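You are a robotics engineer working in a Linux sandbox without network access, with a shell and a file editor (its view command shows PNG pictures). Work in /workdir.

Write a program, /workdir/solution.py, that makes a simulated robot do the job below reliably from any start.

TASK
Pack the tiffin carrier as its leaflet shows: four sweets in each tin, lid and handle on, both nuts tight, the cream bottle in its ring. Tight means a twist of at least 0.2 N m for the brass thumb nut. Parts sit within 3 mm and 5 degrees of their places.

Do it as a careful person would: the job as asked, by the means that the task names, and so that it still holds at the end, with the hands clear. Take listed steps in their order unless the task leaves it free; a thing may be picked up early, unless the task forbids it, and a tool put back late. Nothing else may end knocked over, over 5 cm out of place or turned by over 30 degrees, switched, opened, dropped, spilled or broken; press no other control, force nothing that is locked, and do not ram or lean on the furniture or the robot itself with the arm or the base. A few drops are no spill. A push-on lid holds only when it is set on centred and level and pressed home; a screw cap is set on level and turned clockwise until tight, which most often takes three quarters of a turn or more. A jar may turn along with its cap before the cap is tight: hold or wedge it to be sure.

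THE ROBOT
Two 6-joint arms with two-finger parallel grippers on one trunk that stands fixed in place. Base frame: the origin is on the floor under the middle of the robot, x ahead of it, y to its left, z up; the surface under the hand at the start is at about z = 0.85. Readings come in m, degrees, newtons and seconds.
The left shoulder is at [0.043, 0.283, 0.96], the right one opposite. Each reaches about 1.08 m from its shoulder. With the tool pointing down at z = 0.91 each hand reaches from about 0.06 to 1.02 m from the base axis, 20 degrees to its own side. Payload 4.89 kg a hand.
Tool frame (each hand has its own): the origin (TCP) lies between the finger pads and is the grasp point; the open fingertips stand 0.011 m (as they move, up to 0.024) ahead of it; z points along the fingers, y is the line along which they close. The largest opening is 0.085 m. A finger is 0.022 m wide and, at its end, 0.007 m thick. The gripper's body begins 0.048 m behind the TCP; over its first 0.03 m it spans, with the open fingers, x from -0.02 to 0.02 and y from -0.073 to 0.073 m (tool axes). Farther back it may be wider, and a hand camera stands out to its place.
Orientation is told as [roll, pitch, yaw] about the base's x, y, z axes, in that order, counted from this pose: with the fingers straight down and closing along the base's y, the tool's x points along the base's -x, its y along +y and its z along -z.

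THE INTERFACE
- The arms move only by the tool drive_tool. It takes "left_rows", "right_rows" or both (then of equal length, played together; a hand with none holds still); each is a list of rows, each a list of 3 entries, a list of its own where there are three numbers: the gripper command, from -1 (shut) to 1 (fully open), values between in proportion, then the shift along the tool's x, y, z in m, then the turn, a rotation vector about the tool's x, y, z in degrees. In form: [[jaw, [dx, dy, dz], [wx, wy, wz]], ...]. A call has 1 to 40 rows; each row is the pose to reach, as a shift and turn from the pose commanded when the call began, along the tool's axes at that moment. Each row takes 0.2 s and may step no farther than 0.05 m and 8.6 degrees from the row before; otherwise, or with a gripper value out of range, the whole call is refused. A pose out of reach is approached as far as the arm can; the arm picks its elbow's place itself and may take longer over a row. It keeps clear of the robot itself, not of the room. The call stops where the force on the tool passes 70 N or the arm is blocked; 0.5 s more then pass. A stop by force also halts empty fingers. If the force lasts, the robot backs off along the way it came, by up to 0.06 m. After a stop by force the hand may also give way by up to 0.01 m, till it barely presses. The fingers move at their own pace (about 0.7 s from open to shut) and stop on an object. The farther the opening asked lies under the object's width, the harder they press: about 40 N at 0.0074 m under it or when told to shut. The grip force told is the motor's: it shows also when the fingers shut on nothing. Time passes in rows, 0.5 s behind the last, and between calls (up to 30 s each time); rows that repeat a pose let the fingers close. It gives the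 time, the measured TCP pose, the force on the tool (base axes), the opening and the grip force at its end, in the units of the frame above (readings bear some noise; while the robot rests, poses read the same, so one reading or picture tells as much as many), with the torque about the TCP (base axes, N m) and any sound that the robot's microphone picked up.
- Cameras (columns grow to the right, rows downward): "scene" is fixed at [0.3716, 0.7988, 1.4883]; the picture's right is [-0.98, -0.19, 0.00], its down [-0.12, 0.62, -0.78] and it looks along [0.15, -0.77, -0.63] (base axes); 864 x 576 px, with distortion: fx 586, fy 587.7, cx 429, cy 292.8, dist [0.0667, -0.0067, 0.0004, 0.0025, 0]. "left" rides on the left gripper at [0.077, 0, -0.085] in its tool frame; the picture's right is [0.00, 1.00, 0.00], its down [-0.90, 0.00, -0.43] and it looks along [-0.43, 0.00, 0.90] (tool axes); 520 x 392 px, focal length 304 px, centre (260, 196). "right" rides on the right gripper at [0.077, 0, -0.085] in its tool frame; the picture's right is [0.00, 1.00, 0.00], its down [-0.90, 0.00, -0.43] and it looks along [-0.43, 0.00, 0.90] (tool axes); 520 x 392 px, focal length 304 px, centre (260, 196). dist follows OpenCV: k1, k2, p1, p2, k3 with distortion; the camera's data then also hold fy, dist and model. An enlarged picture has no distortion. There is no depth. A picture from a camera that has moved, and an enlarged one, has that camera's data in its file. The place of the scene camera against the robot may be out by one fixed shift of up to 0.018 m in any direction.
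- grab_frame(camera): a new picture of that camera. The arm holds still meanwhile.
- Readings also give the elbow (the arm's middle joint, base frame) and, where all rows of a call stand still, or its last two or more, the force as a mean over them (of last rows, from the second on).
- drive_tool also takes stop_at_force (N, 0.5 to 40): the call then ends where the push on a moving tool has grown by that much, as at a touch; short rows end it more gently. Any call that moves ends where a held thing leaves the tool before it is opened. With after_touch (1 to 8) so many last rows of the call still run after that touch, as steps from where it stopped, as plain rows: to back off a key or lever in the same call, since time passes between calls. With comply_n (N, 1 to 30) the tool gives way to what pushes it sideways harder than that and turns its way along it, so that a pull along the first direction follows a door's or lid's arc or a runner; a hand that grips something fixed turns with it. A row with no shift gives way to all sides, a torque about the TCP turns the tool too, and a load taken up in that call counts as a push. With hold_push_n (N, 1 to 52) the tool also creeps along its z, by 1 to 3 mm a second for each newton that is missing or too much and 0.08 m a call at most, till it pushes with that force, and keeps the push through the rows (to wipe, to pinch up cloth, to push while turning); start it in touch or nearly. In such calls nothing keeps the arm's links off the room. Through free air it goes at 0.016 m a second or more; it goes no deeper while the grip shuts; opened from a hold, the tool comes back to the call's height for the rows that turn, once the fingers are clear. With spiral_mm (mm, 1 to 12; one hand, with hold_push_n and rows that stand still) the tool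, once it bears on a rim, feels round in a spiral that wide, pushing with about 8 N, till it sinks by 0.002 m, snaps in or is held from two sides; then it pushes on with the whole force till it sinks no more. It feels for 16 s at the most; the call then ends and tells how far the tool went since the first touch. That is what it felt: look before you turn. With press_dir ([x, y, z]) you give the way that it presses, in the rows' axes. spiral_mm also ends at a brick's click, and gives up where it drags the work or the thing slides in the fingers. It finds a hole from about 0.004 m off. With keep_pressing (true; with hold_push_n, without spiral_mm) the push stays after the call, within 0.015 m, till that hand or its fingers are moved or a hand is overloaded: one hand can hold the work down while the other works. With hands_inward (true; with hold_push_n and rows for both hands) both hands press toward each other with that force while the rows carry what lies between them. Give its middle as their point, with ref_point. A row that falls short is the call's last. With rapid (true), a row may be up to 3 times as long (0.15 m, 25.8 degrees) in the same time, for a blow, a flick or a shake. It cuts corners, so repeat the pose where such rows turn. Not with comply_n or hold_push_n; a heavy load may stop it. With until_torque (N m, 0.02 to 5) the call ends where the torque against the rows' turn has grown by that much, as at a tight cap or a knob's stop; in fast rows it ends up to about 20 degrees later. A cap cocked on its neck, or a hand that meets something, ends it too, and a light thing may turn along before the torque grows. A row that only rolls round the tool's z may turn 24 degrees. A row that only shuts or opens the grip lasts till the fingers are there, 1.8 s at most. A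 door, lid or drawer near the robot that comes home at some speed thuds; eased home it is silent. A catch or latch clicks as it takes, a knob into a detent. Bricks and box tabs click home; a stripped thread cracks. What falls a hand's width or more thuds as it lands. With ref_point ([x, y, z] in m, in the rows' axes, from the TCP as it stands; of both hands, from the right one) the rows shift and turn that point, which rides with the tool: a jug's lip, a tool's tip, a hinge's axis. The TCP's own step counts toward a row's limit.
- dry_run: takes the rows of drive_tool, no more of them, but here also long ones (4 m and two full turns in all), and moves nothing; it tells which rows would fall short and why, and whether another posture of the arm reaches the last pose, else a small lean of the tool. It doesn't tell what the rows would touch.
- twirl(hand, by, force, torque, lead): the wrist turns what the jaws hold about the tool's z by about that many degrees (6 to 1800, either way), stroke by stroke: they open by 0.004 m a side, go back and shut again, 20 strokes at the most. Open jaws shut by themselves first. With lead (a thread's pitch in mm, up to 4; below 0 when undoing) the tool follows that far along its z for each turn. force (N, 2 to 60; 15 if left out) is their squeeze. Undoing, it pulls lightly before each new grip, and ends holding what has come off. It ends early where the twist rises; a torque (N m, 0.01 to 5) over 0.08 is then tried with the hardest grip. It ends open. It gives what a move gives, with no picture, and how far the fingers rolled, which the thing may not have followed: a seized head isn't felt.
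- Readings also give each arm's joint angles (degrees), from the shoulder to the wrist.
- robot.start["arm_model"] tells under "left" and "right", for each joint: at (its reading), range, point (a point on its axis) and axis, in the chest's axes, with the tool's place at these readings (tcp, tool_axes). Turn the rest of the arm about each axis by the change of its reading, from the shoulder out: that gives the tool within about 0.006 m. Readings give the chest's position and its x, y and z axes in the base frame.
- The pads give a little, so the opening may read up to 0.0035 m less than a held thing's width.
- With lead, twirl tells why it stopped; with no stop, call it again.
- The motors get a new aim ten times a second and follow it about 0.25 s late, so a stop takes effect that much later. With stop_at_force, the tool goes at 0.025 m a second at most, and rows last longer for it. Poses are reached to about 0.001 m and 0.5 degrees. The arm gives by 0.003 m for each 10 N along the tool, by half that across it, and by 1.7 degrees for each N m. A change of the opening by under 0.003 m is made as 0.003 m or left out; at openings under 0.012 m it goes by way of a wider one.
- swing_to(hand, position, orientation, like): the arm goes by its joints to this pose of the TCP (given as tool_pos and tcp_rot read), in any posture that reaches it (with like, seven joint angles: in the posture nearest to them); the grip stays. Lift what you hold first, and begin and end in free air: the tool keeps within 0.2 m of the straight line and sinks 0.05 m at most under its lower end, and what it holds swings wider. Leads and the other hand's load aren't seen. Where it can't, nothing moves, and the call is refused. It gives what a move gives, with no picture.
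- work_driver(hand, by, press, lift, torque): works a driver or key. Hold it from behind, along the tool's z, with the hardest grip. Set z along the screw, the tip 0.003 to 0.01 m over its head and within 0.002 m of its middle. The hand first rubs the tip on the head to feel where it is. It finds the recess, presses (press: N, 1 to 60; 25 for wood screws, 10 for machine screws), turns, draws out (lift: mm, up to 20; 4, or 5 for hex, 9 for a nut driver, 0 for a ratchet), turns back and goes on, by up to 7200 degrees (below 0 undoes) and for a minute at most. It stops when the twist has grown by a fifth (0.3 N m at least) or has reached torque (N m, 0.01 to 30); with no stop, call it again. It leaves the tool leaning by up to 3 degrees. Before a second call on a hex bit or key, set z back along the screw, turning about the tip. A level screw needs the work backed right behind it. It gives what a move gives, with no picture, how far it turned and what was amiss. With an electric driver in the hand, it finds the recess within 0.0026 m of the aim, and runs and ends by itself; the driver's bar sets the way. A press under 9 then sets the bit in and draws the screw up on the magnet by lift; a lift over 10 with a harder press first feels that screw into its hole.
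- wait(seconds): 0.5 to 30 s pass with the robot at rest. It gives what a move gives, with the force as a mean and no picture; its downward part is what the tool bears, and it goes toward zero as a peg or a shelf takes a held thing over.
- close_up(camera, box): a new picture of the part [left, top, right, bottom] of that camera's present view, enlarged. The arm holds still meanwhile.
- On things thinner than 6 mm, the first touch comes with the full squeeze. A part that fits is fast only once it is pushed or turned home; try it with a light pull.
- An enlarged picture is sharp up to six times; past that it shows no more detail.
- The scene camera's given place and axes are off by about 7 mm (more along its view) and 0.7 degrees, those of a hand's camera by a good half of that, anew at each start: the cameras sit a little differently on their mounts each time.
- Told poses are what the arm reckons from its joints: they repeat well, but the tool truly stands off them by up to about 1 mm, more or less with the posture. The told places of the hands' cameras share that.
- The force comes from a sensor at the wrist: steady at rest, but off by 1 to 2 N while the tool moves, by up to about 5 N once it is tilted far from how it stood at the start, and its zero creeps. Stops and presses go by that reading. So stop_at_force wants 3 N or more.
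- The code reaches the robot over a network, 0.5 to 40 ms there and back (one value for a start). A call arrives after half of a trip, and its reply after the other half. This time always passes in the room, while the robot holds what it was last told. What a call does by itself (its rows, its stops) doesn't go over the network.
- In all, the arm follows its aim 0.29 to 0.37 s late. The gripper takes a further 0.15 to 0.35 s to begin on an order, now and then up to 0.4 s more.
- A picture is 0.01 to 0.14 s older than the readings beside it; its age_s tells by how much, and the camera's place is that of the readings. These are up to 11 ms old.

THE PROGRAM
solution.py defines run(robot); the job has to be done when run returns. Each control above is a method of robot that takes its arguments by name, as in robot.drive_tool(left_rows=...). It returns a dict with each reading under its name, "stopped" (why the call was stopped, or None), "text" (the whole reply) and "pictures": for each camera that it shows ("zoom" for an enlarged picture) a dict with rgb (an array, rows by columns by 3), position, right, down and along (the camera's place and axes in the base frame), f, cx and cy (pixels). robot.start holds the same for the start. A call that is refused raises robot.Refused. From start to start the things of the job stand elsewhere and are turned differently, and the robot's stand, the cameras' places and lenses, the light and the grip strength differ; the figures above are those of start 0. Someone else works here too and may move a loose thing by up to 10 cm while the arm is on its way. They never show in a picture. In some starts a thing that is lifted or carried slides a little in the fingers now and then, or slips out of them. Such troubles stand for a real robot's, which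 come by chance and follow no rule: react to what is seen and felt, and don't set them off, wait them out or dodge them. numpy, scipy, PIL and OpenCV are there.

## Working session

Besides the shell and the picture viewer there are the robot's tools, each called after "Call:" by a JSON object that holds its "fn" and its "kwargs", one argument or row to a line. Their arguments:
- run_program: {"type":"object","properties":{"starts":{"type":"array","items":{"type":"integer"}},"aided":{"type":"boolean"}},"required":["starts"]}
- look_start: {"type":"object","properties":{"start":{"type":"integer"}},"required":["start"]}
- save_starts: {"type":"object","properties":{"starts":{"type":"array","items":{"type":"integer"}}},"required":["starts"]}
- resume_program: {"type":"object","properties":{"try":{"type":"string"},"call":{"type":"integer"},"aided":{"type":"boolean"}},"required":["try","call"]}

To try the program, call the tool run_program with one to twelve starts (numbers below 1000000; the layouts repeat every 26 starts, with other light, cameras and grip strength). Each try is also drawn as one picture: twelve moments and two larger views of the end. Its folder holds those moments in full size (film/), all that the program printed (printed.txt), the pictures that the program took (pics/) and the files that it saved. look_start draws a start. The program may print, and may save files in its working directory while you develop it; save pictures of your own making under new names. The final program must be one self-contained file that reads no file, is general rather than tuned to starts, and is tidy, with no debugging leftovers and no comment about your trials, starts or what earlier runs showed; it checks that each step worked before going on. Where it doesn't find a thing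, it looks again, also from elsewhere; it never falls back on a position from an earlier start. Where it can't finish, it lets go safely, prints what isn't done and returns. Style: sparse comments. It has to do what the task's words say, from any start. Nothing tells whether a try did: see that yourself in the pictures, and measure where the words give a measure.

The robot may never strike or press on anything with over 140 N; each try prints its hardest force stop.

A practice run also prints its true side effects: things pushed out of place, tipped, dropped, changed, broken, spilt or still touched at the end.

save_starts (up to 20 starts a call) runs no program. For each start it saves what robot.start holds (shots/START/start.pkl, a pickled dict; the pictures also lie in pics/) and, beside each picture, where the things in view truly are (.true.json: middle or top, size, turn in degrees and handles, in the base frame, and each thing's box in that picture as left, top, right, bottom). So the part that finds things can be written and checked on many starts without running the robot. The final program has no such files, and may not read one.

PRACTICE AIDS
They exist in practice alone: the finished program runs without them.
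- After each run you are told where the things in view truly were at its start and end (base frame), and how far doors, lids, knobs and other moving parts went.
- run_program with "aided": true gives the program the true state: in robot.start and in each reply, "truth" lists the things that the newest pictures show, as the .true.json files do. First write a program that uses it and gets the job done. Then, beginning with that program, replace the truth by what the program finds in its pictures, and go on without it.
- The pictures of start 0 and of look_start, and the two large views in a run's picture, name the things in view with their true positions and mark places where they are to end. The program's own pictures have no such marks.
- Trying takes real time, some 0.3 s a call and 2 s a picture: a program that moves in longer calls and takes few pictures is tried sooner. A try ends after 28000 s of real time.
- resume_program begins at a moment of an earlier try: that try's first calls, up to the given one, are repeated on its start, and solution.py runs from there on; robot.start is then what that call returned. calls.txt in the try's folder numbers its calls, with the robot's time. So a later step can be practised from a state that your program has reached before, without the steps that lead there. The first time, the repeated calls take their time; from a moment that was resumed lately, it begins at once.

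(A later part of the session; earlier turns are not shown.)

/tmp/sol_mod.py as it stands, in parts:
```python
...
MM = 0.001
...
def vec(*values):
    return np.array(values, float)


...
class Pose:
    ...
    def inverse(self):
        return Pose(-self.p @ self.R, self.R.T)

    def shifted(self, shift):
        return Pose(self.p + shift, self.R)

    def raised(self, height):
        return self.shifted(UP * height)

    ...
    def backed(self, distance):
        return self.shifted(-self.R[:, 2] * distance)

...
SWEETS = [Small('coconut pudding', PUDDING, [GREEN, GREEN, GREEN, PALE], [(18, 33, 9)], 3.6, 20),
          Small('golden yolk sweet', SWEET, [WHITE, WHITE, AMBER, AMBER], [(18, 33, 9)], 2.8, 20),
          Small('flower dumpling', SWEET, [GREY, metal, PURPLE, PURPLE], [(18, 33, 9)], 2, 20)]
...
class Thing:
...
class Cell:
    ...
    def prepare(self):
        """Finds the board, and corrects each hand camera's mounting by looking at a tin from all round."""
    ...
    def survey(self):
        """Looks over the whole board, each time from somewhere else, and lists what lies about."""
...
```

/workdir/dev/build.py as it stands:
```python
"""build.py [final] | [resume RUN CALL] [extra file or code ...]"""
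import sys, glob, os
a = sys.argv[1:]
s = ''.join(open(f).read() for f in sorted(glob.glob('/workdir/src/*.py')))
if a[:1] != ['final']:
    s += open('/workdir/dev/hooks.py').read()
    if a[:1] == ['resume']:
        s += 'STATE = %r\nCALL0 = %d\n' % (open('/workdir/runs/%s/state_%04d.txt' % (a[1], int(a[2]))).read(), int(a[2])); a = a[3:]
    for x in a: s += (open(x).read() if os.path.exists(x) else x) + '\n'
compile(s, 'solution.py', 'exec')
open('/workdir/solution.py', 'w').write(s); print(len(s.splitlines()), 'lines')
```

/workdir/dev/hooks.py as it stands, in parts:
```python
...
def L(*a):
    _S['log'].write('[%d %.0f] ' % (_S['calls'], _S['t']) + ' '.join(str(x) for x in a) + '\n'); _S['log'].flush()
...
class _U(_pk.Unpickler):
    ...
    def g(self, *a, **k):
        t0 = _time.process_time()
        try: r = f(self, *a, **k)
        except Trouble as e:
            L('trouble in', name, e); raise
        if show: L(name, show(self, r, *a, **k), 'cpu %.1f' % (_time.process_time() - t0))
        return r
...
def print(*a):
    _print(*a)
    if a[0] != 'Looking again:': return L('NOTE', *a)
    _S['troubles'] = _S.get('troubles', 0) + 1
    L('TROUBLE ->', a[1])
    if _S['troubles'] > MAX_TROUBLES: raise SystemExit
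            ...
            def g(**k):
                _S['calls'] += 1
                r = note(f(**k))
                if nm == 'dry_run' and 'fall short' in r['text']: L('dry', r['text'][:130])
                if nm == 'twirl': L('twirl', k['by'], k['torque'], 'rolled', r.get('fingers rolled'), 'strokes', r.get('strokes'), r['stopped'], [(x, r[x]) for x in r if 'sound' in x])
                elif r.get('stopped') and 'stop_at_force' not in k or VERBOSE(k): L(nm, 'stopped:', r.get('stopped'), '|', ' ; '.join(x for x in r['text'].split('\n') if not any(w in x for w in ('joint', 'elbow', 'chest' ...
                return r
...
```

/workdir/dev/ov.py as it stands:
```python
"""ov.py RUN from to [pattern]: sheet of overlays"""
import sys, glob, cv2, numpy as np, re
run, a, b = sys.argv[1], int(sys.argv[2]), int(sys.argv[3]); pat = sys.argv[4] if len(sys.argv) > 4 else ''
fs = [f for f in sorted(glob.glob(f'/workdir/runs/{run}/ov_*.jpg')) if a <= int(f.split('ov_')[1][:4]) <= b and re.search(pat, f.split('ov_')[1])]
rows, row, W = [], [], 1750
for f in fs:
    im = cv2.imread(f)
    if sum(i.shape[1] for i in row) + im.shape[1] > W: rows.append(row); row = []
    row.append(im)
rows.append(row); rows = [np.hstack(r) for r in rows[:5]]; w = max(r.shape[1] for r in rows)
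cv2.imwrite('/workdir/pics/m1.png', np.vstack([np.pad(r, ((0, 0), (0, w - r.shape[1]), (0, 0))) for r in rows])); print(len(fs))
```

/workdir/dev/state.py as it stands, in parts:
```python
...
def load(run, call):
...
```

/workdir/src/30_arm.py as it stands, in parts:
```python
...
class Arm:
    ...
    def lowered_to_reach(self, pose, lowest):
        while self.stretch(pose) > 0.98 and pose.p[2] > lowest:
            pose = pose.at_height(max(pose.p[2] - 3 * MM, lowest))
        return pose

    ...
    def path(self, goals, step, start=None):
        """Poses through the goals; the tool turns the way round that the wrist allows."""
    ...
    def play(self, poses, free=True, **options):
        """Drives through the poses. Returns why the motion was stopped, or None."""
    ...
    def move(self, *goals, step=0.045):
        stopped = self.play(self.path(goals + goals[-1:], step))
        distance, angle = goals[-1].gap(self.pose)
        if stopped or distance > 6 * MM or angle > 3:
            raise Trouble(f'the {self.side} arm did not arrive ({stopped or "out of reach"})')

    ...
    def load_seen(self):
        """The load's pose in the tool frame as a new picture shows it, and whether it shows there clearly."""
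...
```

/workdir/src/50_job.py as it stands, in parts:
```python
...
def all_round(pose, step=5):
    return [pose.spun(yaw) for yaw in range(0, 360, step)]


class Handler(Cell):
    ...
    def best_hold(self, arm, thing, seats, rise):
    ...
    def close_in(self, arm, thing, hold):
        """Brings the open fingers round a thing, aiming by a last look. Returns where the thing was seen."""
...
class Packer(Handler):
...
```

Call:
{"fn": "run_program", "kwargs": {
  "starts": [104,102,114,66]
}}

```text
start 104: the program ran to its end; ended at 380 s after 357 calls; force stops 0; side effects: none; picture: runs/031_start104/film.png
truly, at the start (base frame, m): tiffin frame middle [0.641, -0.02, 0.945], turned -90.0 degrees; green tiffin tin middle [0.745, 0.326, 0.882], turned -3.0 degrees; coconut pudding middle [0.753, -0.393, 0.868], turned 162.0 degrees; coconut pudding middle [0.627, -0.43, 0.864], turned 136.0 degrees; coconut pudding middle [0.558, -0.153, 0.868], turned 10.0 degrees; coconut pudding middle [0.433, -0.014, 0.865], turned -98.0 degrees; yellow tiffin tin middle [0.67, 0.155, 0.882], turned 0.0 degrees; golden yolk sweet middle [0.681, -0.363, 0.871], turned 90.0 degrees; golden yolk sweet middle [0.656, -0.291, 0.871], turned -108.0 degrees; golden yolk sweet middle [0.784, -0.245, 0.867], turned -84.0 degrees; golden yolk sweet middle [0.686, -0.214, 0.871], turned 31.0 degrees; pink tiffin tin middle [0.495, -0.359, 0.882], turned 90.0 degrees; flower dumpling middle [0.578, -0.233, 0.871], turned -159.0 degrees; flower dumpling middle [0.728, -0.278, 0.871], turned 89.0 degrees; flower dumpling middle [0.788, -0.104, 0.863], turned -104.0 degrees; flower dumpling middle [0.745, -0.165, 0.871], turned 141.0 degrees
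truly, at the end (base frame, m): tiffin frame middle [0.641, -0.02, 0.945], turned -90.0 degrees; green tiffin tin middle [0.745, 0.326, 0.882], turned -3.0 degrees; coconut pudding middle [0.753, -0.393, 0.868], turned 161.0 degrees; coconut pudding middle [0.627, -0.43, 0.864], turned 136.0 degrees; coconut pudding middle [0.558, -0.153, 0.868], turned 10.0 degrees; coconut pudding middle [0.433, -0.015, 0.865], turned -101.0 degrees; yellow tiffin tin middle [0.67, 0.155, 0.882], turned 0.0 degrees; golden yolk sweet middle [0.681, -0.363, 0.871], turned 90.0 degrees; golden yolk sweet middle [0.656, -0.291, 0.871], turned -108.0 degrees; golden yolk sweet middle [0.785, -0.245, 0.867], turned -83.0 degrees; golden yolk sweet middle [0.686, -0.214, 0.871], turned 31.0 degrees; pink tiffin tin middle [0.495, -0.359, 0.882], turned 90.0 degrees; flower dumpling middle [0.52, -0.251, 0.871], turned -159.0 degrees; flower dumpling middle [0.728, -0.278, 0.871], turned 89.0 degrees; flower dumpling middle [0.788, -0.105, 0.863], turned -104.0 degrees; flower dumpling middle [0.744, -0.166, 0.871], turned 141.0 degrees

start 102: the program ran to its end; ended at 642 s after 541 calls; force stops 0; side effects: none; picture: runs/031_start102/film.png
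truly, at the start (base frame, m): tiffin frame middle [0.591, -0.07, 0.945], turned -90.0 degrees; green tiffin tin middle [0.642, 0.323, 0.882], turned 156.0 degrees; coconut pudding middle [0.567, -0.413, 0.868], turned 90.0 degrees; coconut pudding middle [0.567, -0.347, 0.868], turned 107.0 degrees; coconut pudding middle [0.567, -0.281, 0.868], turned 124.0 degrees; coconut pudding middle [0.583, -0.212, 0.868], turned 53.0 degrees; yellow tiffin tin middle [0.62, 0.105, 0.882], turned 0.0 degrees; golden yolk sweet middle [0.627, -0.427, 0.871], turned -54.0 degrees; golden yolk sweet middle [0.631, -0.347, 0.871], turned 107.0 degrees; golden yolk sweet middle [0.653, -0.277, 0.871], turned -175.0 degrees; golden yolk sweet middle [0.656, -0.194, 0.871], turned 21.0 degrees; pink tiffin tin middle [0.458, -0.385, 0.882], turned -90.0 degrees; flower dumpling middle [0.505, -0.269, 0.871], turned -83.0 degrees; flower dumpling middle [0.771, -0.36, 0.863], turned 47.0 degrees; flower dumpling middle [0.74, -0.277, 0.863], turned -18.0 degrees; flower dumpling middle [0.711, -0.184, 0.871], turned -76.0 degrees
truly, at the end (base frame, m): tiffin frame middle [0.591, -0.07, 0.945], turned -90.0 degrees; green tiffin tin middle [0.642, 0.323, 0.882], turned 156.0 degrees; coconut pudding middle [0.567, -0.412, 0.868], turned 90.0 degrees; coconut pudding middle [0.567, -0.346, 0.868], turned 106.0 degrees; coconut pudding middle [0.567, -0.281, 0.868], turned 125.0 degrees; coconut pudding middle [0.583, -0.213, 0.868], turned 55.0 degrees; yellow tiffin tin middle [0.62, 0.105, 0.882], turned 0.0 degrees; golden yolk sweet middle [0.627, -0.427, 0.871], turned -54.0 degrees; golden yolk sweet middle [0.631, -0.347, 0.871], turned 107.0 degrees; golden yolk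 sweet middle [0.653, -0.277, 0.871], turned -175.0 degrees; golden yolk sweet middle [0.656, -0.194, 0.871], turned 21.0 degrees; pink tiffin tin middle [0.458, -0.385, 0.882], turned -90.0 degrees; flower dumpling middle [0.505, -0.268, 0.871], turned -85.0 degrees; flower dumpling middle [0.771, -0.361, 0.863], turned 47.0 degrees; flower dumpling middle [0.741, -0.277, 0.863], turned -16.0 degrees; flower dumpling middle [0.711, -0.184, 0.871], turned -75.0 degrees

start 114: the program ran to its end; ended at 299 s after 283 calls; force stops 0; side effects: none; picture: runs/031_start114/film.png
truly, at the start (base frame, m): tiffin frame middle [0.591, -0.02, 0.945], turned -90.0 degrees; green tiffin tin middle [0.692, 0.336, 0.882], turned -106.0 degrees; coconut pudding middle [0.567, -0.363, 0.868], turned 90.0 degrees; coconut pudding middle [0.559, -0.308, 0.868], turned 40.0 degrees; coconut pudding middle [0.392, 0.004, 0.868], turned 125.0 degrees; coconut pudding middle [0.567, -0.165, 0.868], turned 141.0 degrees; yellow tiffin tin middle [0.62, 0.155, 0.882], turned 0.0 degrees; golden yolk sweet middle [0.603, -0.433, 0.867], turned 168.0 degrees; golden yolk sweet middle [0.631, -0.297, 0.871], turned 107.0 degrees; golden yolk sweet middle [0.642, -0.233, 0.871], turned 33.0 degrees; golden yolk sweet middle [0.651, -0.15, 0.871], turned 108.0 degrees; pink tiffin tin middle [0.416, -0.339, 0.882], turned -73.0 degrees; flower dumpling middle [0.676, -0.378, 0.871], turned 54.0 degrees; flower dumpling middle [0.695, -0.297, 0.871], turned 107.0 degrees; flower dumpling middle [0.74, -0.184, 0.865], turned -63.0 degrees; flower dumpling middle [0.739, -0.126, 0.863], turned -88.0 degrees
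truly, at the end (base frame, m): tiffin frame middle [0.591, -0.02, 0.945], turned -90.0 degrees; green tiffin tin middle [0.692, 0.336, 0.882], turned -106.0 degrees; coconut pudding middle [0.567, -0.364, 0.868], turned 91.0 degrees; coconut pudding middle [0.559, -0.308, 0.868], turned 39.0 degrees; coconut pudding middle [0.393, 0.004, 0.868], turned 125.0 degrees; coconut pudding middle [0.567, -0.165, 0.868], turned 142.0 degrees; yellow tiffin tin middle [0.62, 0.155, 0.882], turned 0.0 degrees; golden yolk sweet middle [0.603, -0.434, 0.867], turned 168.0 degrees; golden yolk sweet middle [0.631, -0.297, 0.871], turned 107.0 degrees; blue tiffin lid middle [0.43, 0.382, 0.868], turned -81.0 degrees; tiffin handle middle [0.435, -0.13, 0.887], turned -90.0 degrees; little cream bottle middle [0.396, -0.102, 0.895], turned -6.0 degrees; brass thumb nut middle [0.472, 0.068, 0.868], turned -55.0 degrees; brass thumb nut middle [0.507, -0.193, 0.868], turned 133.0 degrees; long dough board middle [0.555, -0.02, 0.858], turned -90.0 degrees; cookie can lid middle [0.67, 0.65, 0.952], turned 90.0 degrees

start 66: the program ran to its end; ended at 605 s after 513 calls; force stops 0; side effects: none; picture: runs/031_start66/film.png
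truly, at the start (base frame, m): tiffin frame middle [0.641, 0.08, 0.945], turned -90.0 degrees; green tiffin tin middle [0.685, 0.467, 0.882], turned 154.0 degrees; coconut pudding middle [0.432, -0.067, 0.865], turned -40.0 degrees; coconut pudding middle [0.622, -0.332, 0.864], turned -43.0 degrees; coconut pudding middle [0.601, -0.183, 0.868], turned -41.0 degrees; coconut pudding middle [0.531, -0.118, 0.868], turned -64.0 degrees; yellow tiffin tin middle [0.67, 0.255, 0.882], turned 0.0 degrees; golden yolk sweet middle [0.617, -0.257, 0.871], turned -107.0 degrees; golden yolk sweet middle [0.681, -0.197, 0.871], turned 107.0 degrees; golden yolk sweet middle [0.681, -0.131, 0.871], turned 124.0 degrees; golden yolk sweet middle [0.681, -0.065, 0.871], turned 141.0 degrees; pink tiffin tin middle [0.491, -0.244, 0.882], turned -85.0 degrees; flower dumpling middle [0.73, -0.249, 0.871], turned 173.0 degrees; flower dumpling middle [0.815, -0.202, 0.863], turned -11.0 degrees; flower dumpling middle [0.745, -0.131, 0.871], turned 124.0 degrees; flower dumpling middle [0.782, -0.027, 0.867], turned 54.0 degrees
truly, at the end (base frame, m): tiffin frame middle [0.641, 0.08, 0.945], turned -90.0 degrees; green tiffin tin middle [0.685, 0.467, 0.882], turned 154.0 degrees; coconut pudding middle [0.622, -0.332, 0.864], turned -45.0 degrees; yellow tiffin tin middle [0.67, 0.255, 0.882], turned 0.0 degrees; golden yolk sweet middle [0.681, -0.065, 0.871], turned 141.0 degrees; pink tiffin tin middle [0.491, -0.244, 0.882], turned -85.0 degrees; flower dumpling middle [0.745, -0.13, 0.871], turned 124.0 degrees; flower dumpling middle [0.783, -0.027, 0.867], turned 48.0 degrees; blue tiffin lid middle [0.47, 0.478, 0.869], turned 116.0 degrees; little cream bottle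 middle [0.451, 0.097, 0.895], turned 146.0 degrees; brass thumb nut middle [0.5, 0.331, 0.868], turned -11.0 degrees; tiffin leaflet middle [0.92, 0.055, 0.983], turned -90.0 degrees; long dough board middle [0.605, 0.08, 0.858], turned -90.0 degrees; impulse bag sealer press arm middle [1.0, -0.314, 0.982], turned to -24.0 degrees (shut -24.0, open 0.0); wafer rolls bag middle [0.769, -0.389, 0.863]; impulse bag sealer middle [0.95, -0.35, 0.892], turned -90.0 degrees
truly, parts that move: impulse bag sealer press arm turns from -24 (shut) to 0 (open) degrees: -24 at the start, -24 to -24 on the way, -24 at the end
```

```bash
cd /workdir; cat > dev/soft2.py <<'E'
import re,glob,sys,collections,numpy as np
T=collections.defaultdict(list)
for f in sorted(glob.glob('/workdir/runs/%s*/log.txt'%sys.argv[1])):
    last=None;k=0
    for l in open(f):
        if 'NOTE trial' in l:
            w=l.split()[4:]; k=k+1 if w[1]==last else 0; last=w[1]
            T[w[0],w[2]].append(w[3:])
            if '!' in l: print(f.split('/')[3],k,*w)
        elif 'NOTE' in l: print(l.strip())
for k in sorted(T):
    ok=[r for r in T[k] if '!' not in ''.join(r)]
    a=np.array([[[float(x) for x in s.split('/')] for s in r] for r in ok])
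    print(k,len(T[k]),'flick',len(T[k])-len(ok),'w',a[...,0].mean(0).round(1),'sd',a[...,0].std(0).round(1),'sq',a[...,1].mean(0).round(1))
E
python3 dev/soft2.py 031; python3 -c "
import cv2,glob,numpy as np
cv2.imwrite('pics/m1.png',np.vstack([cv2.imread(f) for f in sorted(glob.glob('runs/031*/g.png'))]))"
```

```text
031_start102 3 flo 770,-360 b 37.2/0.1 33.8/0.1 !30.8/1.0 30.4/0.6
031_start102 3 coc 567,-347 b 36.9/0.1 33.8/0.1 !30.4/1.9 30.0/1.6
031_start102 7 coc 566,-281 e 36.1/0.1 33.1/0.0 30.0/13.6 !30.8/0.3
031_start102 9 flo 740,-277 d 35.0/0.1 !29.6/1.5 30.0/1.3
031_start102 8 flo 504,-269 b 37.2/0.1 33.8/0.0 !30.0/1.0 30.0/0.7
031_start102 7 flo 710,-184 c 35.3/0.0 32.3/0.1 !30.8/0.0 29.3/1.8
031_start104 0 coc 627,-430 a 36.5/0.1 33.3/0.1 37.6/0.1 !35.2/1.1
031_start104 0 flo 728,-278 e 35.9/0.0 33.3/0.1 !31.5/3.9 !39.5/1.3
[220 211] NOTE skipped flo the flower dumpling is no longer there
031_start104 0 flo 746,-166 b 37.2/0.0 34.0/0.1 !29.6/0.3 29.6/1.0
031_start104 4 flo 788,-104 d 34.8/0.2 !39.1/0.7 30.0/1.4
031_start104 2 coc 433,-14 b 36.9/0.1 34.0/0.0 !31.2/4.0 30.4/0.8
031_start114 0 flo 676,-378 e 36.0/0.0 33.1/0.0 !30.5/0.5 30.7/1.3
031_start114 1 coc 567,-364 d 34.8/0.1 !30.5/0.8 30.5/0.5
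031_start114 1 coc 559,-309 c 34.8/0.0 31.9/0.5 !29.5/0.4 29.5/0.6
031_start114 4 flo 696,-298 c 35.3/0.0 31.9/0.1 !34.8/2.1 29.3/0.8
031_start114 3 coc 567,-165 a 36.5/0.1 32.4/0.1 !30.0/1.2 30.0/0.5
031_start114 2 flo 738,-126 a 35.5/0.1 32.9/0.1 !29.5/0.1 29.5/1.0
031_start114 1 coc 393,4 d 34.8/0.0 !30.0/0.3 30.0/0.1
031_start66 8 coc 623,-332 d 34.8/0.1 !30.0/0.9 30.0/0.6
031_start66 6 flo 814,-202 d 34.8/0.0 33.1/0.1 !30.7/3.3
031_start66 3 coc 602,-183 d 34.8/0.1 !29.5/0.1 29.5/0.3
031_start66 0 coc 531,-118 d 34.8/0.1 !28.8/0.1 29.3/0.2
031_start66 8 coc 432,-68 e 36.0/0.0 33.1/0.1 !30.4/0.8 30.4/0.8
031_start66 7 flo 782,-26 a 36.4/0.1 32.4/0.0 !29.3/1.2 29.3/1.3
('coc', 'a') 18 flick 2 w [36.2 32.7 29.7 29.8] sd [0.4 0.3 0.5 0.5] sq [0.1 0.2 1.8 1.8]
('coc', 'b') 17 flick 2 w [37.2 33.9 30.2 30.2] sd [0.2 0.3 0.4 0.4] sq [0.1 0.  1.2 1.4]
('coc', 'c') 17 flick 1 w [35.1 32.  29.4 29.4] sd [0.2 0.3 0.3 0.3] sq [0.1 0.4 2.  2.1]
('coc', 'd') 21 flick 5 w [35.  30.2 30.1] sd [0.3 0.3 0.3] sq [0.1 1.4 1.3]
('coc', 'e') 16 flick 2 w [36.4 33.1 30.5 30.4] sd [0.4 0.3 0.3 0.3] sq [0.1 0.1 1.2 1.2]
('flo', 'a') 16 flick 2 w [36.1 32.7 29.8 29.8] sd [0.3 0.2 0.2 0.2] sq [0.1 0.1 1.6 1.4]
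('flo', 'b') 19 flick 3 w [37.1 34.  30.1 30.1] sd [0.3 0.3 0.3 0.3] sq [0.1 0.1 1.4 1.3]
('flo', 'c') 17 flick 2 w [35.1 32.  29.3 29.3] sd [0.2 0.2 0.4 0.4] sq [0.1 0.4 2.1 1.9]
('flo', 'd') 15 flick 3 w [34.8 30.3 30.2] sd [0.3 0.2 0.2] sq [0.1 1.3 1.2]
('flo', 'e') 15 flick 2 w [36.7 33.1 30.4 30.4] sd [0.3 0.3 0.3 0.3] sq [0.1 0.1 1.  1.1]
```

View /workdir/pics/m1.png

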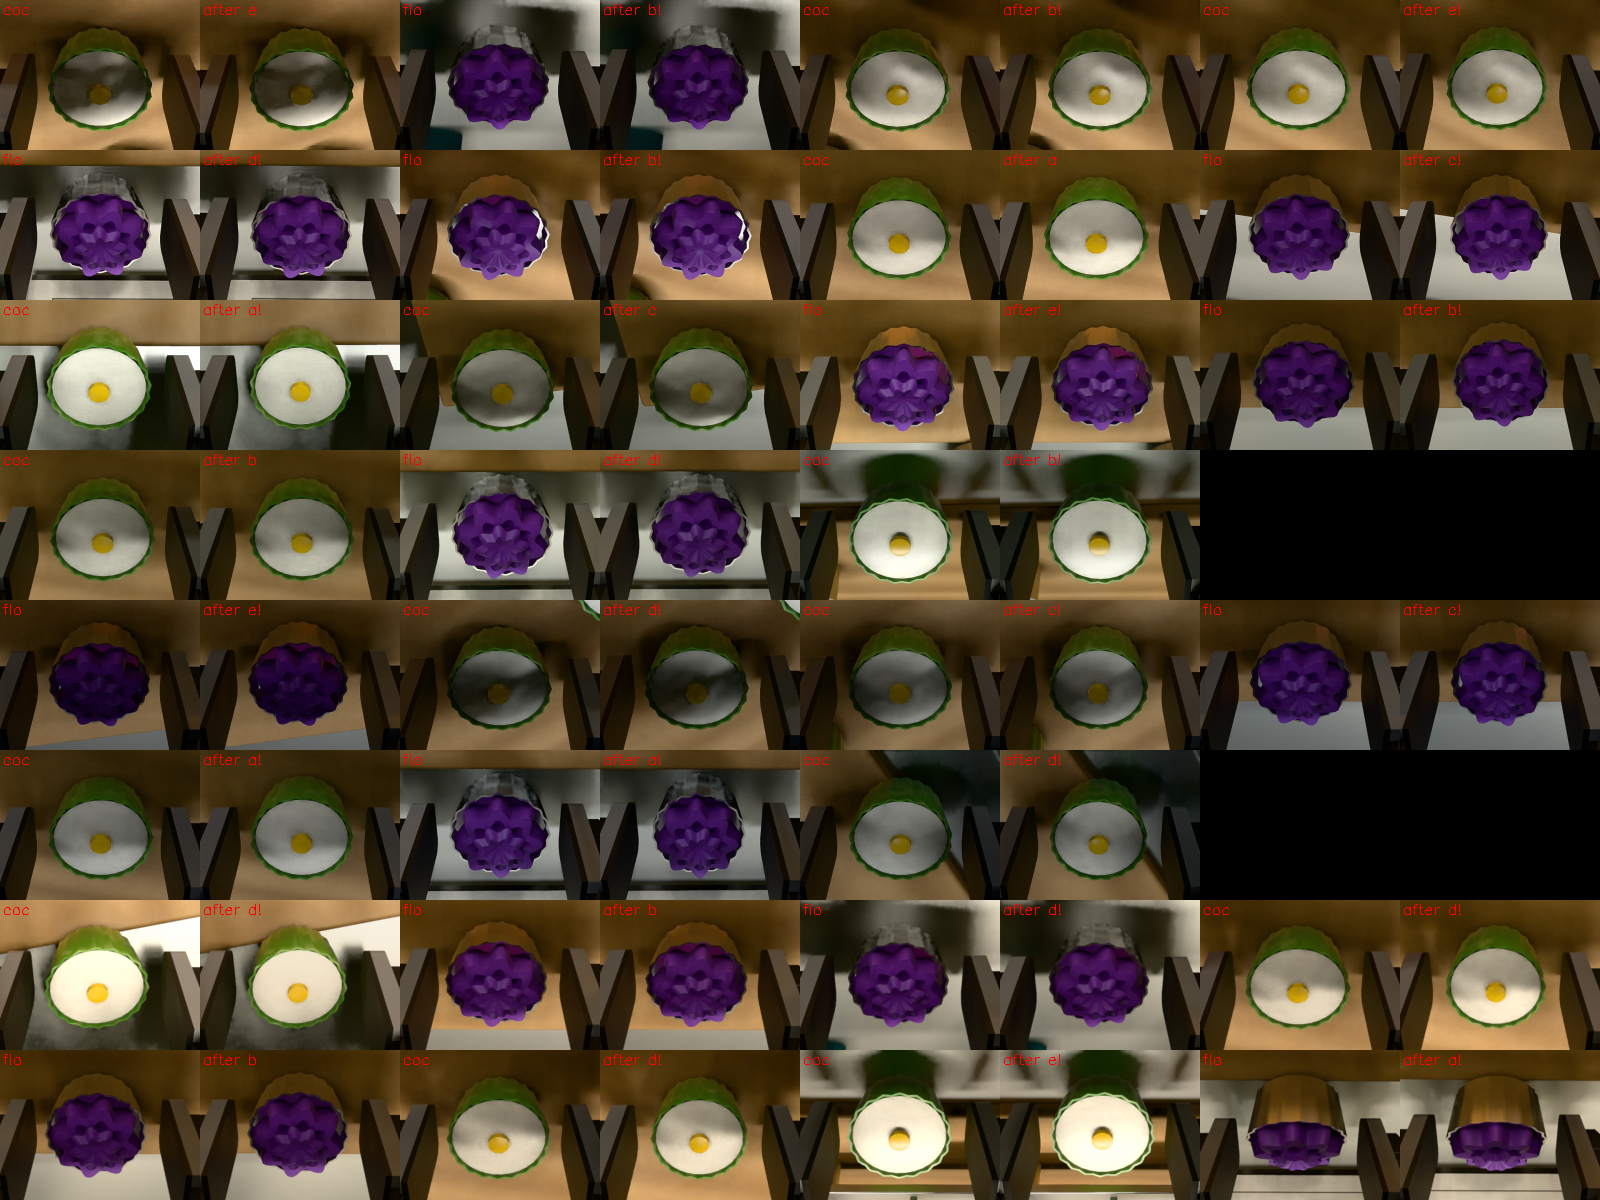

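```bash
cd /workdir; cat > dev/exp_soft3.py <<'E'
ASKS = [32.0, 31.6, 31.2, 30.7]
def EXPERIMENT(robot):
    p = Packer(robot); p.prepare(); p.survey()
    rng = np.random.default_rng(int(robot.start['pictures']['scene']['rgb'].sum() % 9973))
    things = [t for t in p.loose if t.kind.soft and t.score > 0.36 and t.pose.tilt < 5]
    things = [t for t in things if t.kind is not SWEETS[1]] + [t for t in things if t.kind is SWEETS[1]][:1]
    for thing in sorted(things, key=lambda t: t.pose.p[1]):
        kind = thing.kind; arm = p.arms[1]
        def grip(w):
            arm.opening = w * MM
            s = arm.play([arm.aim] * 2, free=False)
            return '%s%.1f/%.1f' % ('!' if s else '', arm.width * 1e3, arm.squeeze)
        try:
            hold = p.best_hold(arm, thing, all_round(thing.pose), 0.03)[1]
            if hold is None: continue
            pose = p.close_in(arm, thing, hold); base = arm.aim
            for ask in list(rng.permutation(ASKS)) + list(rng.permutation(ASKS)) * (kind is not SWEETS[1]):
                res = [grip(w) for w in (ask + 3.3, ask, ask)]
                arm.hold, arm.load = hold, Thing(kind, arm.pose.inverse() @ pose); arm.load.pose.p[1] = 0; arm.gripped = arm.load.pose
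                up = arm.lowered_to_reach(base.raised(0.06), 0.9); side = up.shifted(vec(-0.044, 0, 0.0))
                stop = arm.play(arm.path([up], 0.02) + [side, side, up, up])
                seen, clear = arm.load_seen()
                L('NOTE trial', kind.name[:3], '%.0f,%.0f' % tuple(thing.pose.p[:2] * 1e3), ask, ' '.join(res), '|', bool(stop), clear, ((seen.p - arm.gripped.p) * 1e3).round(1).tolist())
                if stop or not clear:
                    break
                arm.play(arm.path([base] * 2, 0.02)); arm.load = None
                grip(hold.open / MM)
                if '!' in ''.join(res): break
            else:
                arm.move(arm.aim.backed(0.04)); continue
            if arm.load and clear: arm.play(arm.path([up, base, base], 0.02))
            arm.load = None; grip(hold.open / MM)
            arm.move(arm.aim.backed(0.04))
        except Trouble as e:
            L('NOTE skipped', kind.name[:3], e); arm.load = None
            with contextlib.suppress(Trouble): arm.move(arm.aim.backed(0.03))
E
python3 dev/build.py dev/exp_soft3.py
```

```text
2017 lines
```

Call:
{"fn": "run_program", "kwargs": {
  "starts": [103,102,107,113]
}}

```text
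start 103: the program ran to its end; ended at 569 s after 481 calls; force stops 0; side effects: none; picture: runs/032_start103/film.png
truly, at the start (base frame, m): tiffin frame middle [0.64, 0.023, 0.945], turned -90.0 degrees; green tiffin tin middle [0.746, 0.394, 0.882], turned 69.0 degrees; coconut pudding middle [0.611, -0.163, 0.868], turned -10.0 degrees; coconut pudding middle [0.542, -0.169, 0.868], turned 62.0 degrees; coconut pudding middle [0.53, -0.112, 0.868], turned -70.0 degrees; coconut pudding middle [0.606, -0.272, 0.868], turned -10.0 degrees; yellow tiffin tin middle [0.669, 0.198, 0.882], turned 0.0 degrees; golden yolk sweet middle [0.755, -0.361, 0.871], turned 65.0 degrees; golden yolk sweet middle [0.679, -0.254, 0.871], turned 107.0 degrees; golden yolk sweet middle [0.758, -0.132, 0.871], turned 150.0 degrees; golden yolk sweet middle [0.68, -0.122, 0.871], turned 141.0 degrees; pink tiffin tin middle [0.506, -0.292, 0.882], turned -90.0 degrees; flower dumpling middle [0.621, -0.375, 0.871], turned -63.0 degrees; flower dumpling middle [0.743, -0.254, 0.871], turned 107.0 degrees; flower dumpling middle [0.789, -0.051, 0.863], turned -13.0 degrees; flower dumpling middle [0.75, -0.192, 0.871], turned 92.0 degrees
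truly, at the end (base frame, m): tiffin frame middle [0.635, 0.022, 0.945], turned -94.0 degrees; green tiffin tin middle [0.746, 0.394, 0.882], turned 69.0 degrees; coconut pudding middle [0.611, -0.163, 0.868], turned -5.0 degrees; coconut pudding middle [0.577, -0.112, 0.868], turned 62.0 degrees; coconut pudding middle [0.528, -0.112, 0.868], turned -65.0 degrees; coconut pudding middle [0.606, -0.272, 0.868], turned -12.0 degrees; yellow tiffin tin middle [0.669, 0.198, 0.882], turned 0.0 degrees; golden yolk sweet middle [0.755, -0.361, 0.871], turned 65.0 degrees; golden yolk sweet middle [0.68, -0.255, 0.871], turned 105.0 degrees; golden yolk sweet middle [0.758, -0.132, 0.871], turned 150.0 degrees; golden yolk sweet middle [0.68, -0.122, 0.871], turned 141.0 degrees; pink tiffin tin middle [0.506, -0.292, 0.882], turned -90.0 degrees; flower dumpling middle [0.62, -0.375, 0.871], turned -61.0 degrees; flower dumpling middle [0.743, -0.255, 0.871], turned 101.0 degrees; flower dumpling middle [0.789, -0.052, 0.863], turned -15.0 degrees; flower dumpling middle [0.751, -0.193, 0.871], turned 95.0 degrees

start 102: the program ran to its end; ended at 380 s after 332 calls; force stops 0; side effects: none; picture: runs/032_start102/film.png
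truly, at the start (base frame, m): tiffin frame middle [0.591, -0.07, 0.945], turned -90.0 degrees; green tiffin tin middle [0.642, 0.323, 0.882], turned 156.0 degrees; coconut pudding middle [0.567, -0.413, 0.868], turned 90.0 degrees; coconut pudding middle [0.567, -0.347, 0.868], turned 107.0 degrees; coconut pudding middle [0.567, -0.281, 0.868], turned 124.0 degrees; coconut pudding middle [0.583, -0.212, 0.868], turned 53.0 degrees; yellow tiffin tin middle [0.62, 0.105, 0.882], turned 0.0 degrees; golden yolk sweet middle [0.627, -0.427, 0.871], turned -54.0 degrees; golden yolk sweet middle [0.631, -0.347, 0.871], turned 107.0 degrees; golden yolk sweet middle [0.653, -0.277, 0.871], turned -175.0 degrees; golden yolk sweet middle [0.656, -0.194, 0.871], turned 21.0 degrees; pink tiffin tin middle [0.458, -0.385, 0.882], turned -90.0 degrees; flower dumpling middle [0.505, -0.269, 0.871], turned -83.0 degrees; flower dumpling middle [0.771, -0.36, 0.863], turned 47.0 degrees; flower dumpling middle [0.74, -0.277, 0.863], turned -18.0 degrees; flower dumpling middle [0.711, -0.184, 0.871], turned -76.0 degrees
truly, at the end (base frame, m): tiffin frame middle [0.579, -0.073, 0.945], turned -99.0 degrees; green tiffin tin middle [0.642, 0.323, 0.882], turned 156.0 degrees; coconut pudding middle [0.567, -0.413, 0.868], turned 90.0 degrees; coconut pudding middle [0.567, -0.347, 0.868], turned 105.0 degrees; coconut pudding middle [0.567, -0.281, 0.868], turned 125.0 degrees; coconut pudding middle [0.573, -0.213, 0.868], turned 59.0 degrees; yellow tiffin tin middle [0.62, 0.105, 0.882], turned 0.0 degrees; golden yolk sweet middle [0.627, -0.427, 0.871], turned -54.0 degrees; golden yolk sweet middle [0.631, -0.347, 0.871], turned 107.0 degrees; golden yolk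 sweet middle [0.653, -0.277, 0.871], turned -175.0 degrees; golden yolk sweet middle [0.656, -0.193, 0.871], turned 22.0 degrees; pink tiffin tin middle [0.458, -0.385, 0.882], turned -90.0 degrees; flower dumpling middle [0.505, -0.269, 0.871], turned -84.0 degrees; flower dumpling middle [0.77, -0.423, 0.863], turned 47.0 degrees; flower dumpling middle [0.74, -0.277, 0.863], turned -16.0 degrees; flower dumpling middle [0.711, -0.184, 0.871], turned -75.0 degrees

start 107: the program ran to its end; ended at 370 s after 326 calls; force stops 0; side effects: none; picture: runs/032_start107/film.png
truly, at the start (base frame, m): tiffin frame middle [0.691, -0.02, 0.945], turned -90.0 degrees; green tiffin tin middle [0.795, 0.352, 0.882], turned -48.0 degrees; coconut pudding middle [0.675, -0.308, 0.868], turned 161.0 degrees; coconut pudding middle [0.607, -0.216, 0.868], turned 9.0 degrees; coconut pudding middle [0.481, -0.185, 0.865], turned -26.0 degrees; coconut pudding middle [0.644, -0.144, 0.868], turned 13.0 degrees; yellow tiffin tin middle [0.72, 0.155, 0.882], turned 0.0 degrees; golden yolk sweet middle [0.731, -0.363, 0.871], turned 90.0 degrees; golden yolk sweet middle [0.864, -0.313, 0.863], turned 52.0 degrees; golden yolk sweet middle [0.715, -0.248, 0.871], turned 169.0 degrees; golden yolk sweet middle [0.731, -0.165, 0.871], turned 141.0 degrees; pink tiffin tin middle [0.514, -0.405, 0.882], turned -80.0 degrees; flower dumpling middle [0.795, -0.363, 0.871], turned 90.0 degrees; flower dumpling middle [0.795, -0.297, 0.871], turned 107.0 degrees; flower dumpling middle [0.807, -0.179, 0.871], turned 115.0 degrees; flower dumpling middle [0.843, -0.12, 0.865], turned 98.0 degrees
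truly, at the end (base frame, m): tiffin frame middle [0.691, -0.02, 0.945], turned -90.0 degrees; green tiffin tin middle [0.795, 0.352, 0.882], turned -48.0 degrees; coconut pudding middle [0.685, -0.306, 0.868], turned 175.0 degrees; coconut pudding middle [0.602, -0.238, 0.873], turned -9.0 degrees; coconut pudding middle [0.48, -0.185, 0.865], turned -25.0 degrees; coconut pudding middle [0.644, -0.144, 0.868], turned 13.0 degrees; yellow tiffin tin middle [0.72, 0.155, 0.882], turned 0.0 degrees; golden yolk sweet middle [0.731, -0.363, 0.871], turned 90.0 degrees; golden yolk sweet middle [0.864, -0.313, 0.863], turned 52.0 degrees; golden yolk sweet middle [0.715, -0.248, 0.871], turned 168.0 degrees; golden yolk sweet middle [0.731, -0.165, 0.871], turned 141.0 degrees; pink tiffin tin middle [0.514, -0.405, 0.882], turned -80.0 degrees; flower dumpling middle [0.795, -0.363, 0.871], turned 90.0 degrees; flower dumpling middle [0.795, -0.297, 0.871], turned 106.0 degrees; flower dumpling middle [0.807, -0.179, 0.871], turned 114.0 degrees; flower dumpling middle [0.843, -0.12, 0.865], turned 98.0 degrees

start 113: the program ran to its end; ended at 441 s after 399 calls; force stops 0; side effects: none; picture: runs/032_start113/film.png
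truly, at the start (base frame, m): tiffin frame middle [0.691, -0.12, 0.945], turned -90.0 degrees; green tiffin tin middle [0.809, 0.239, 0.882], turned -20.0 degrees; coconut pudding middle [0.514, -0.368, 0.868], turned 162.0 degrees; coconut pudding middle [0.817, -0.475, 0.868], turned 96.0 degrees; coconut pudding middle [0.569, -0.069, 0.868], turned 72.0 degrees; coconut pudding middle [0.642, -0.248, 0.868], turned 161.0 degrees; yellow tiffin tin middle [0.72, 0.055, 0.882], turned 0.0 degrees; golden yolk sweet middle [0.461, -0.255, 0.865], turned -67.0 degrees; golden yolk sweet middle [0.731, -0.397, 0.871], turned 107.0 degrees; golden yolk sweet middle [0.704, -0.239, 0.871], turned -171.0 degrees; golden yolk sweet middle [0.779, -0.252, 0.871], turned 154.0 degrees; pink tiffin tin middle [0.527, -0.503, 0.882], turned 112.0 degrees; flower dumpling middle [0.761, -0.463, 0.871], turned -122.0 degrees; flower dumpling middle [0.866, -0.418, 0.863], turned 14.0 degrees; flower dumpling middle [0.833, -0.326, 0.867], turned -95.0 degrees; flower dumpling middle [0.844, -0.276, 0.863], turned 0.0 degrees
truly, at the end (base frame, m): tiffin frame middle [0.691, -0.12, 0.945], turned -90.0 degrees; green tiffin tin middle [0.809, 0.239, 0.882], turned -20.0 degrees; coconut pudding middle [0.816, -0.475, 0.868], turned 97.0 degrees; coconut pudding middle [0.569, -0.069, 0.868], turned 71.0 degrees; coconut pudding middle [0.643, -0.248, 0.868], turned 165.0 degrees; yellow tiffin tin middle [0.72, 0.055, 0.882], turned 0.0 degrees; golden yolk sweet middle [0.461, -0.255, 0.865], turned -67.0 degrees; golden yolk sweet middle [0.73, -0.398, 0.871], turned 106.0 degrees; golden yolk sweet middle [0.704, -0.239, 0.871], turned -171.0 degrees; golden yolk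 sweet middle [0.779, -0.252, 0.871], turned 154.0 degrees; pink tiffin tin middle [0.527, -0.503, 0.882], turned 112.0 degrees; flower dumpling middle [0.761, -0.464, 0.871], turned -121.0 degrees; flower dumpling middle [0.867, -0.419, 0.863], turned 14.0 degrees; flower dumpling middle [0.833, -0.326, 0.867], turned -95.0 degrees; flower dumpling middle [0.843, -0.276, 0.863], turned -1.0 degrees; blue tiffin lid middle [0.575, 0.259, 0.869], turned 144.0 degrees
```

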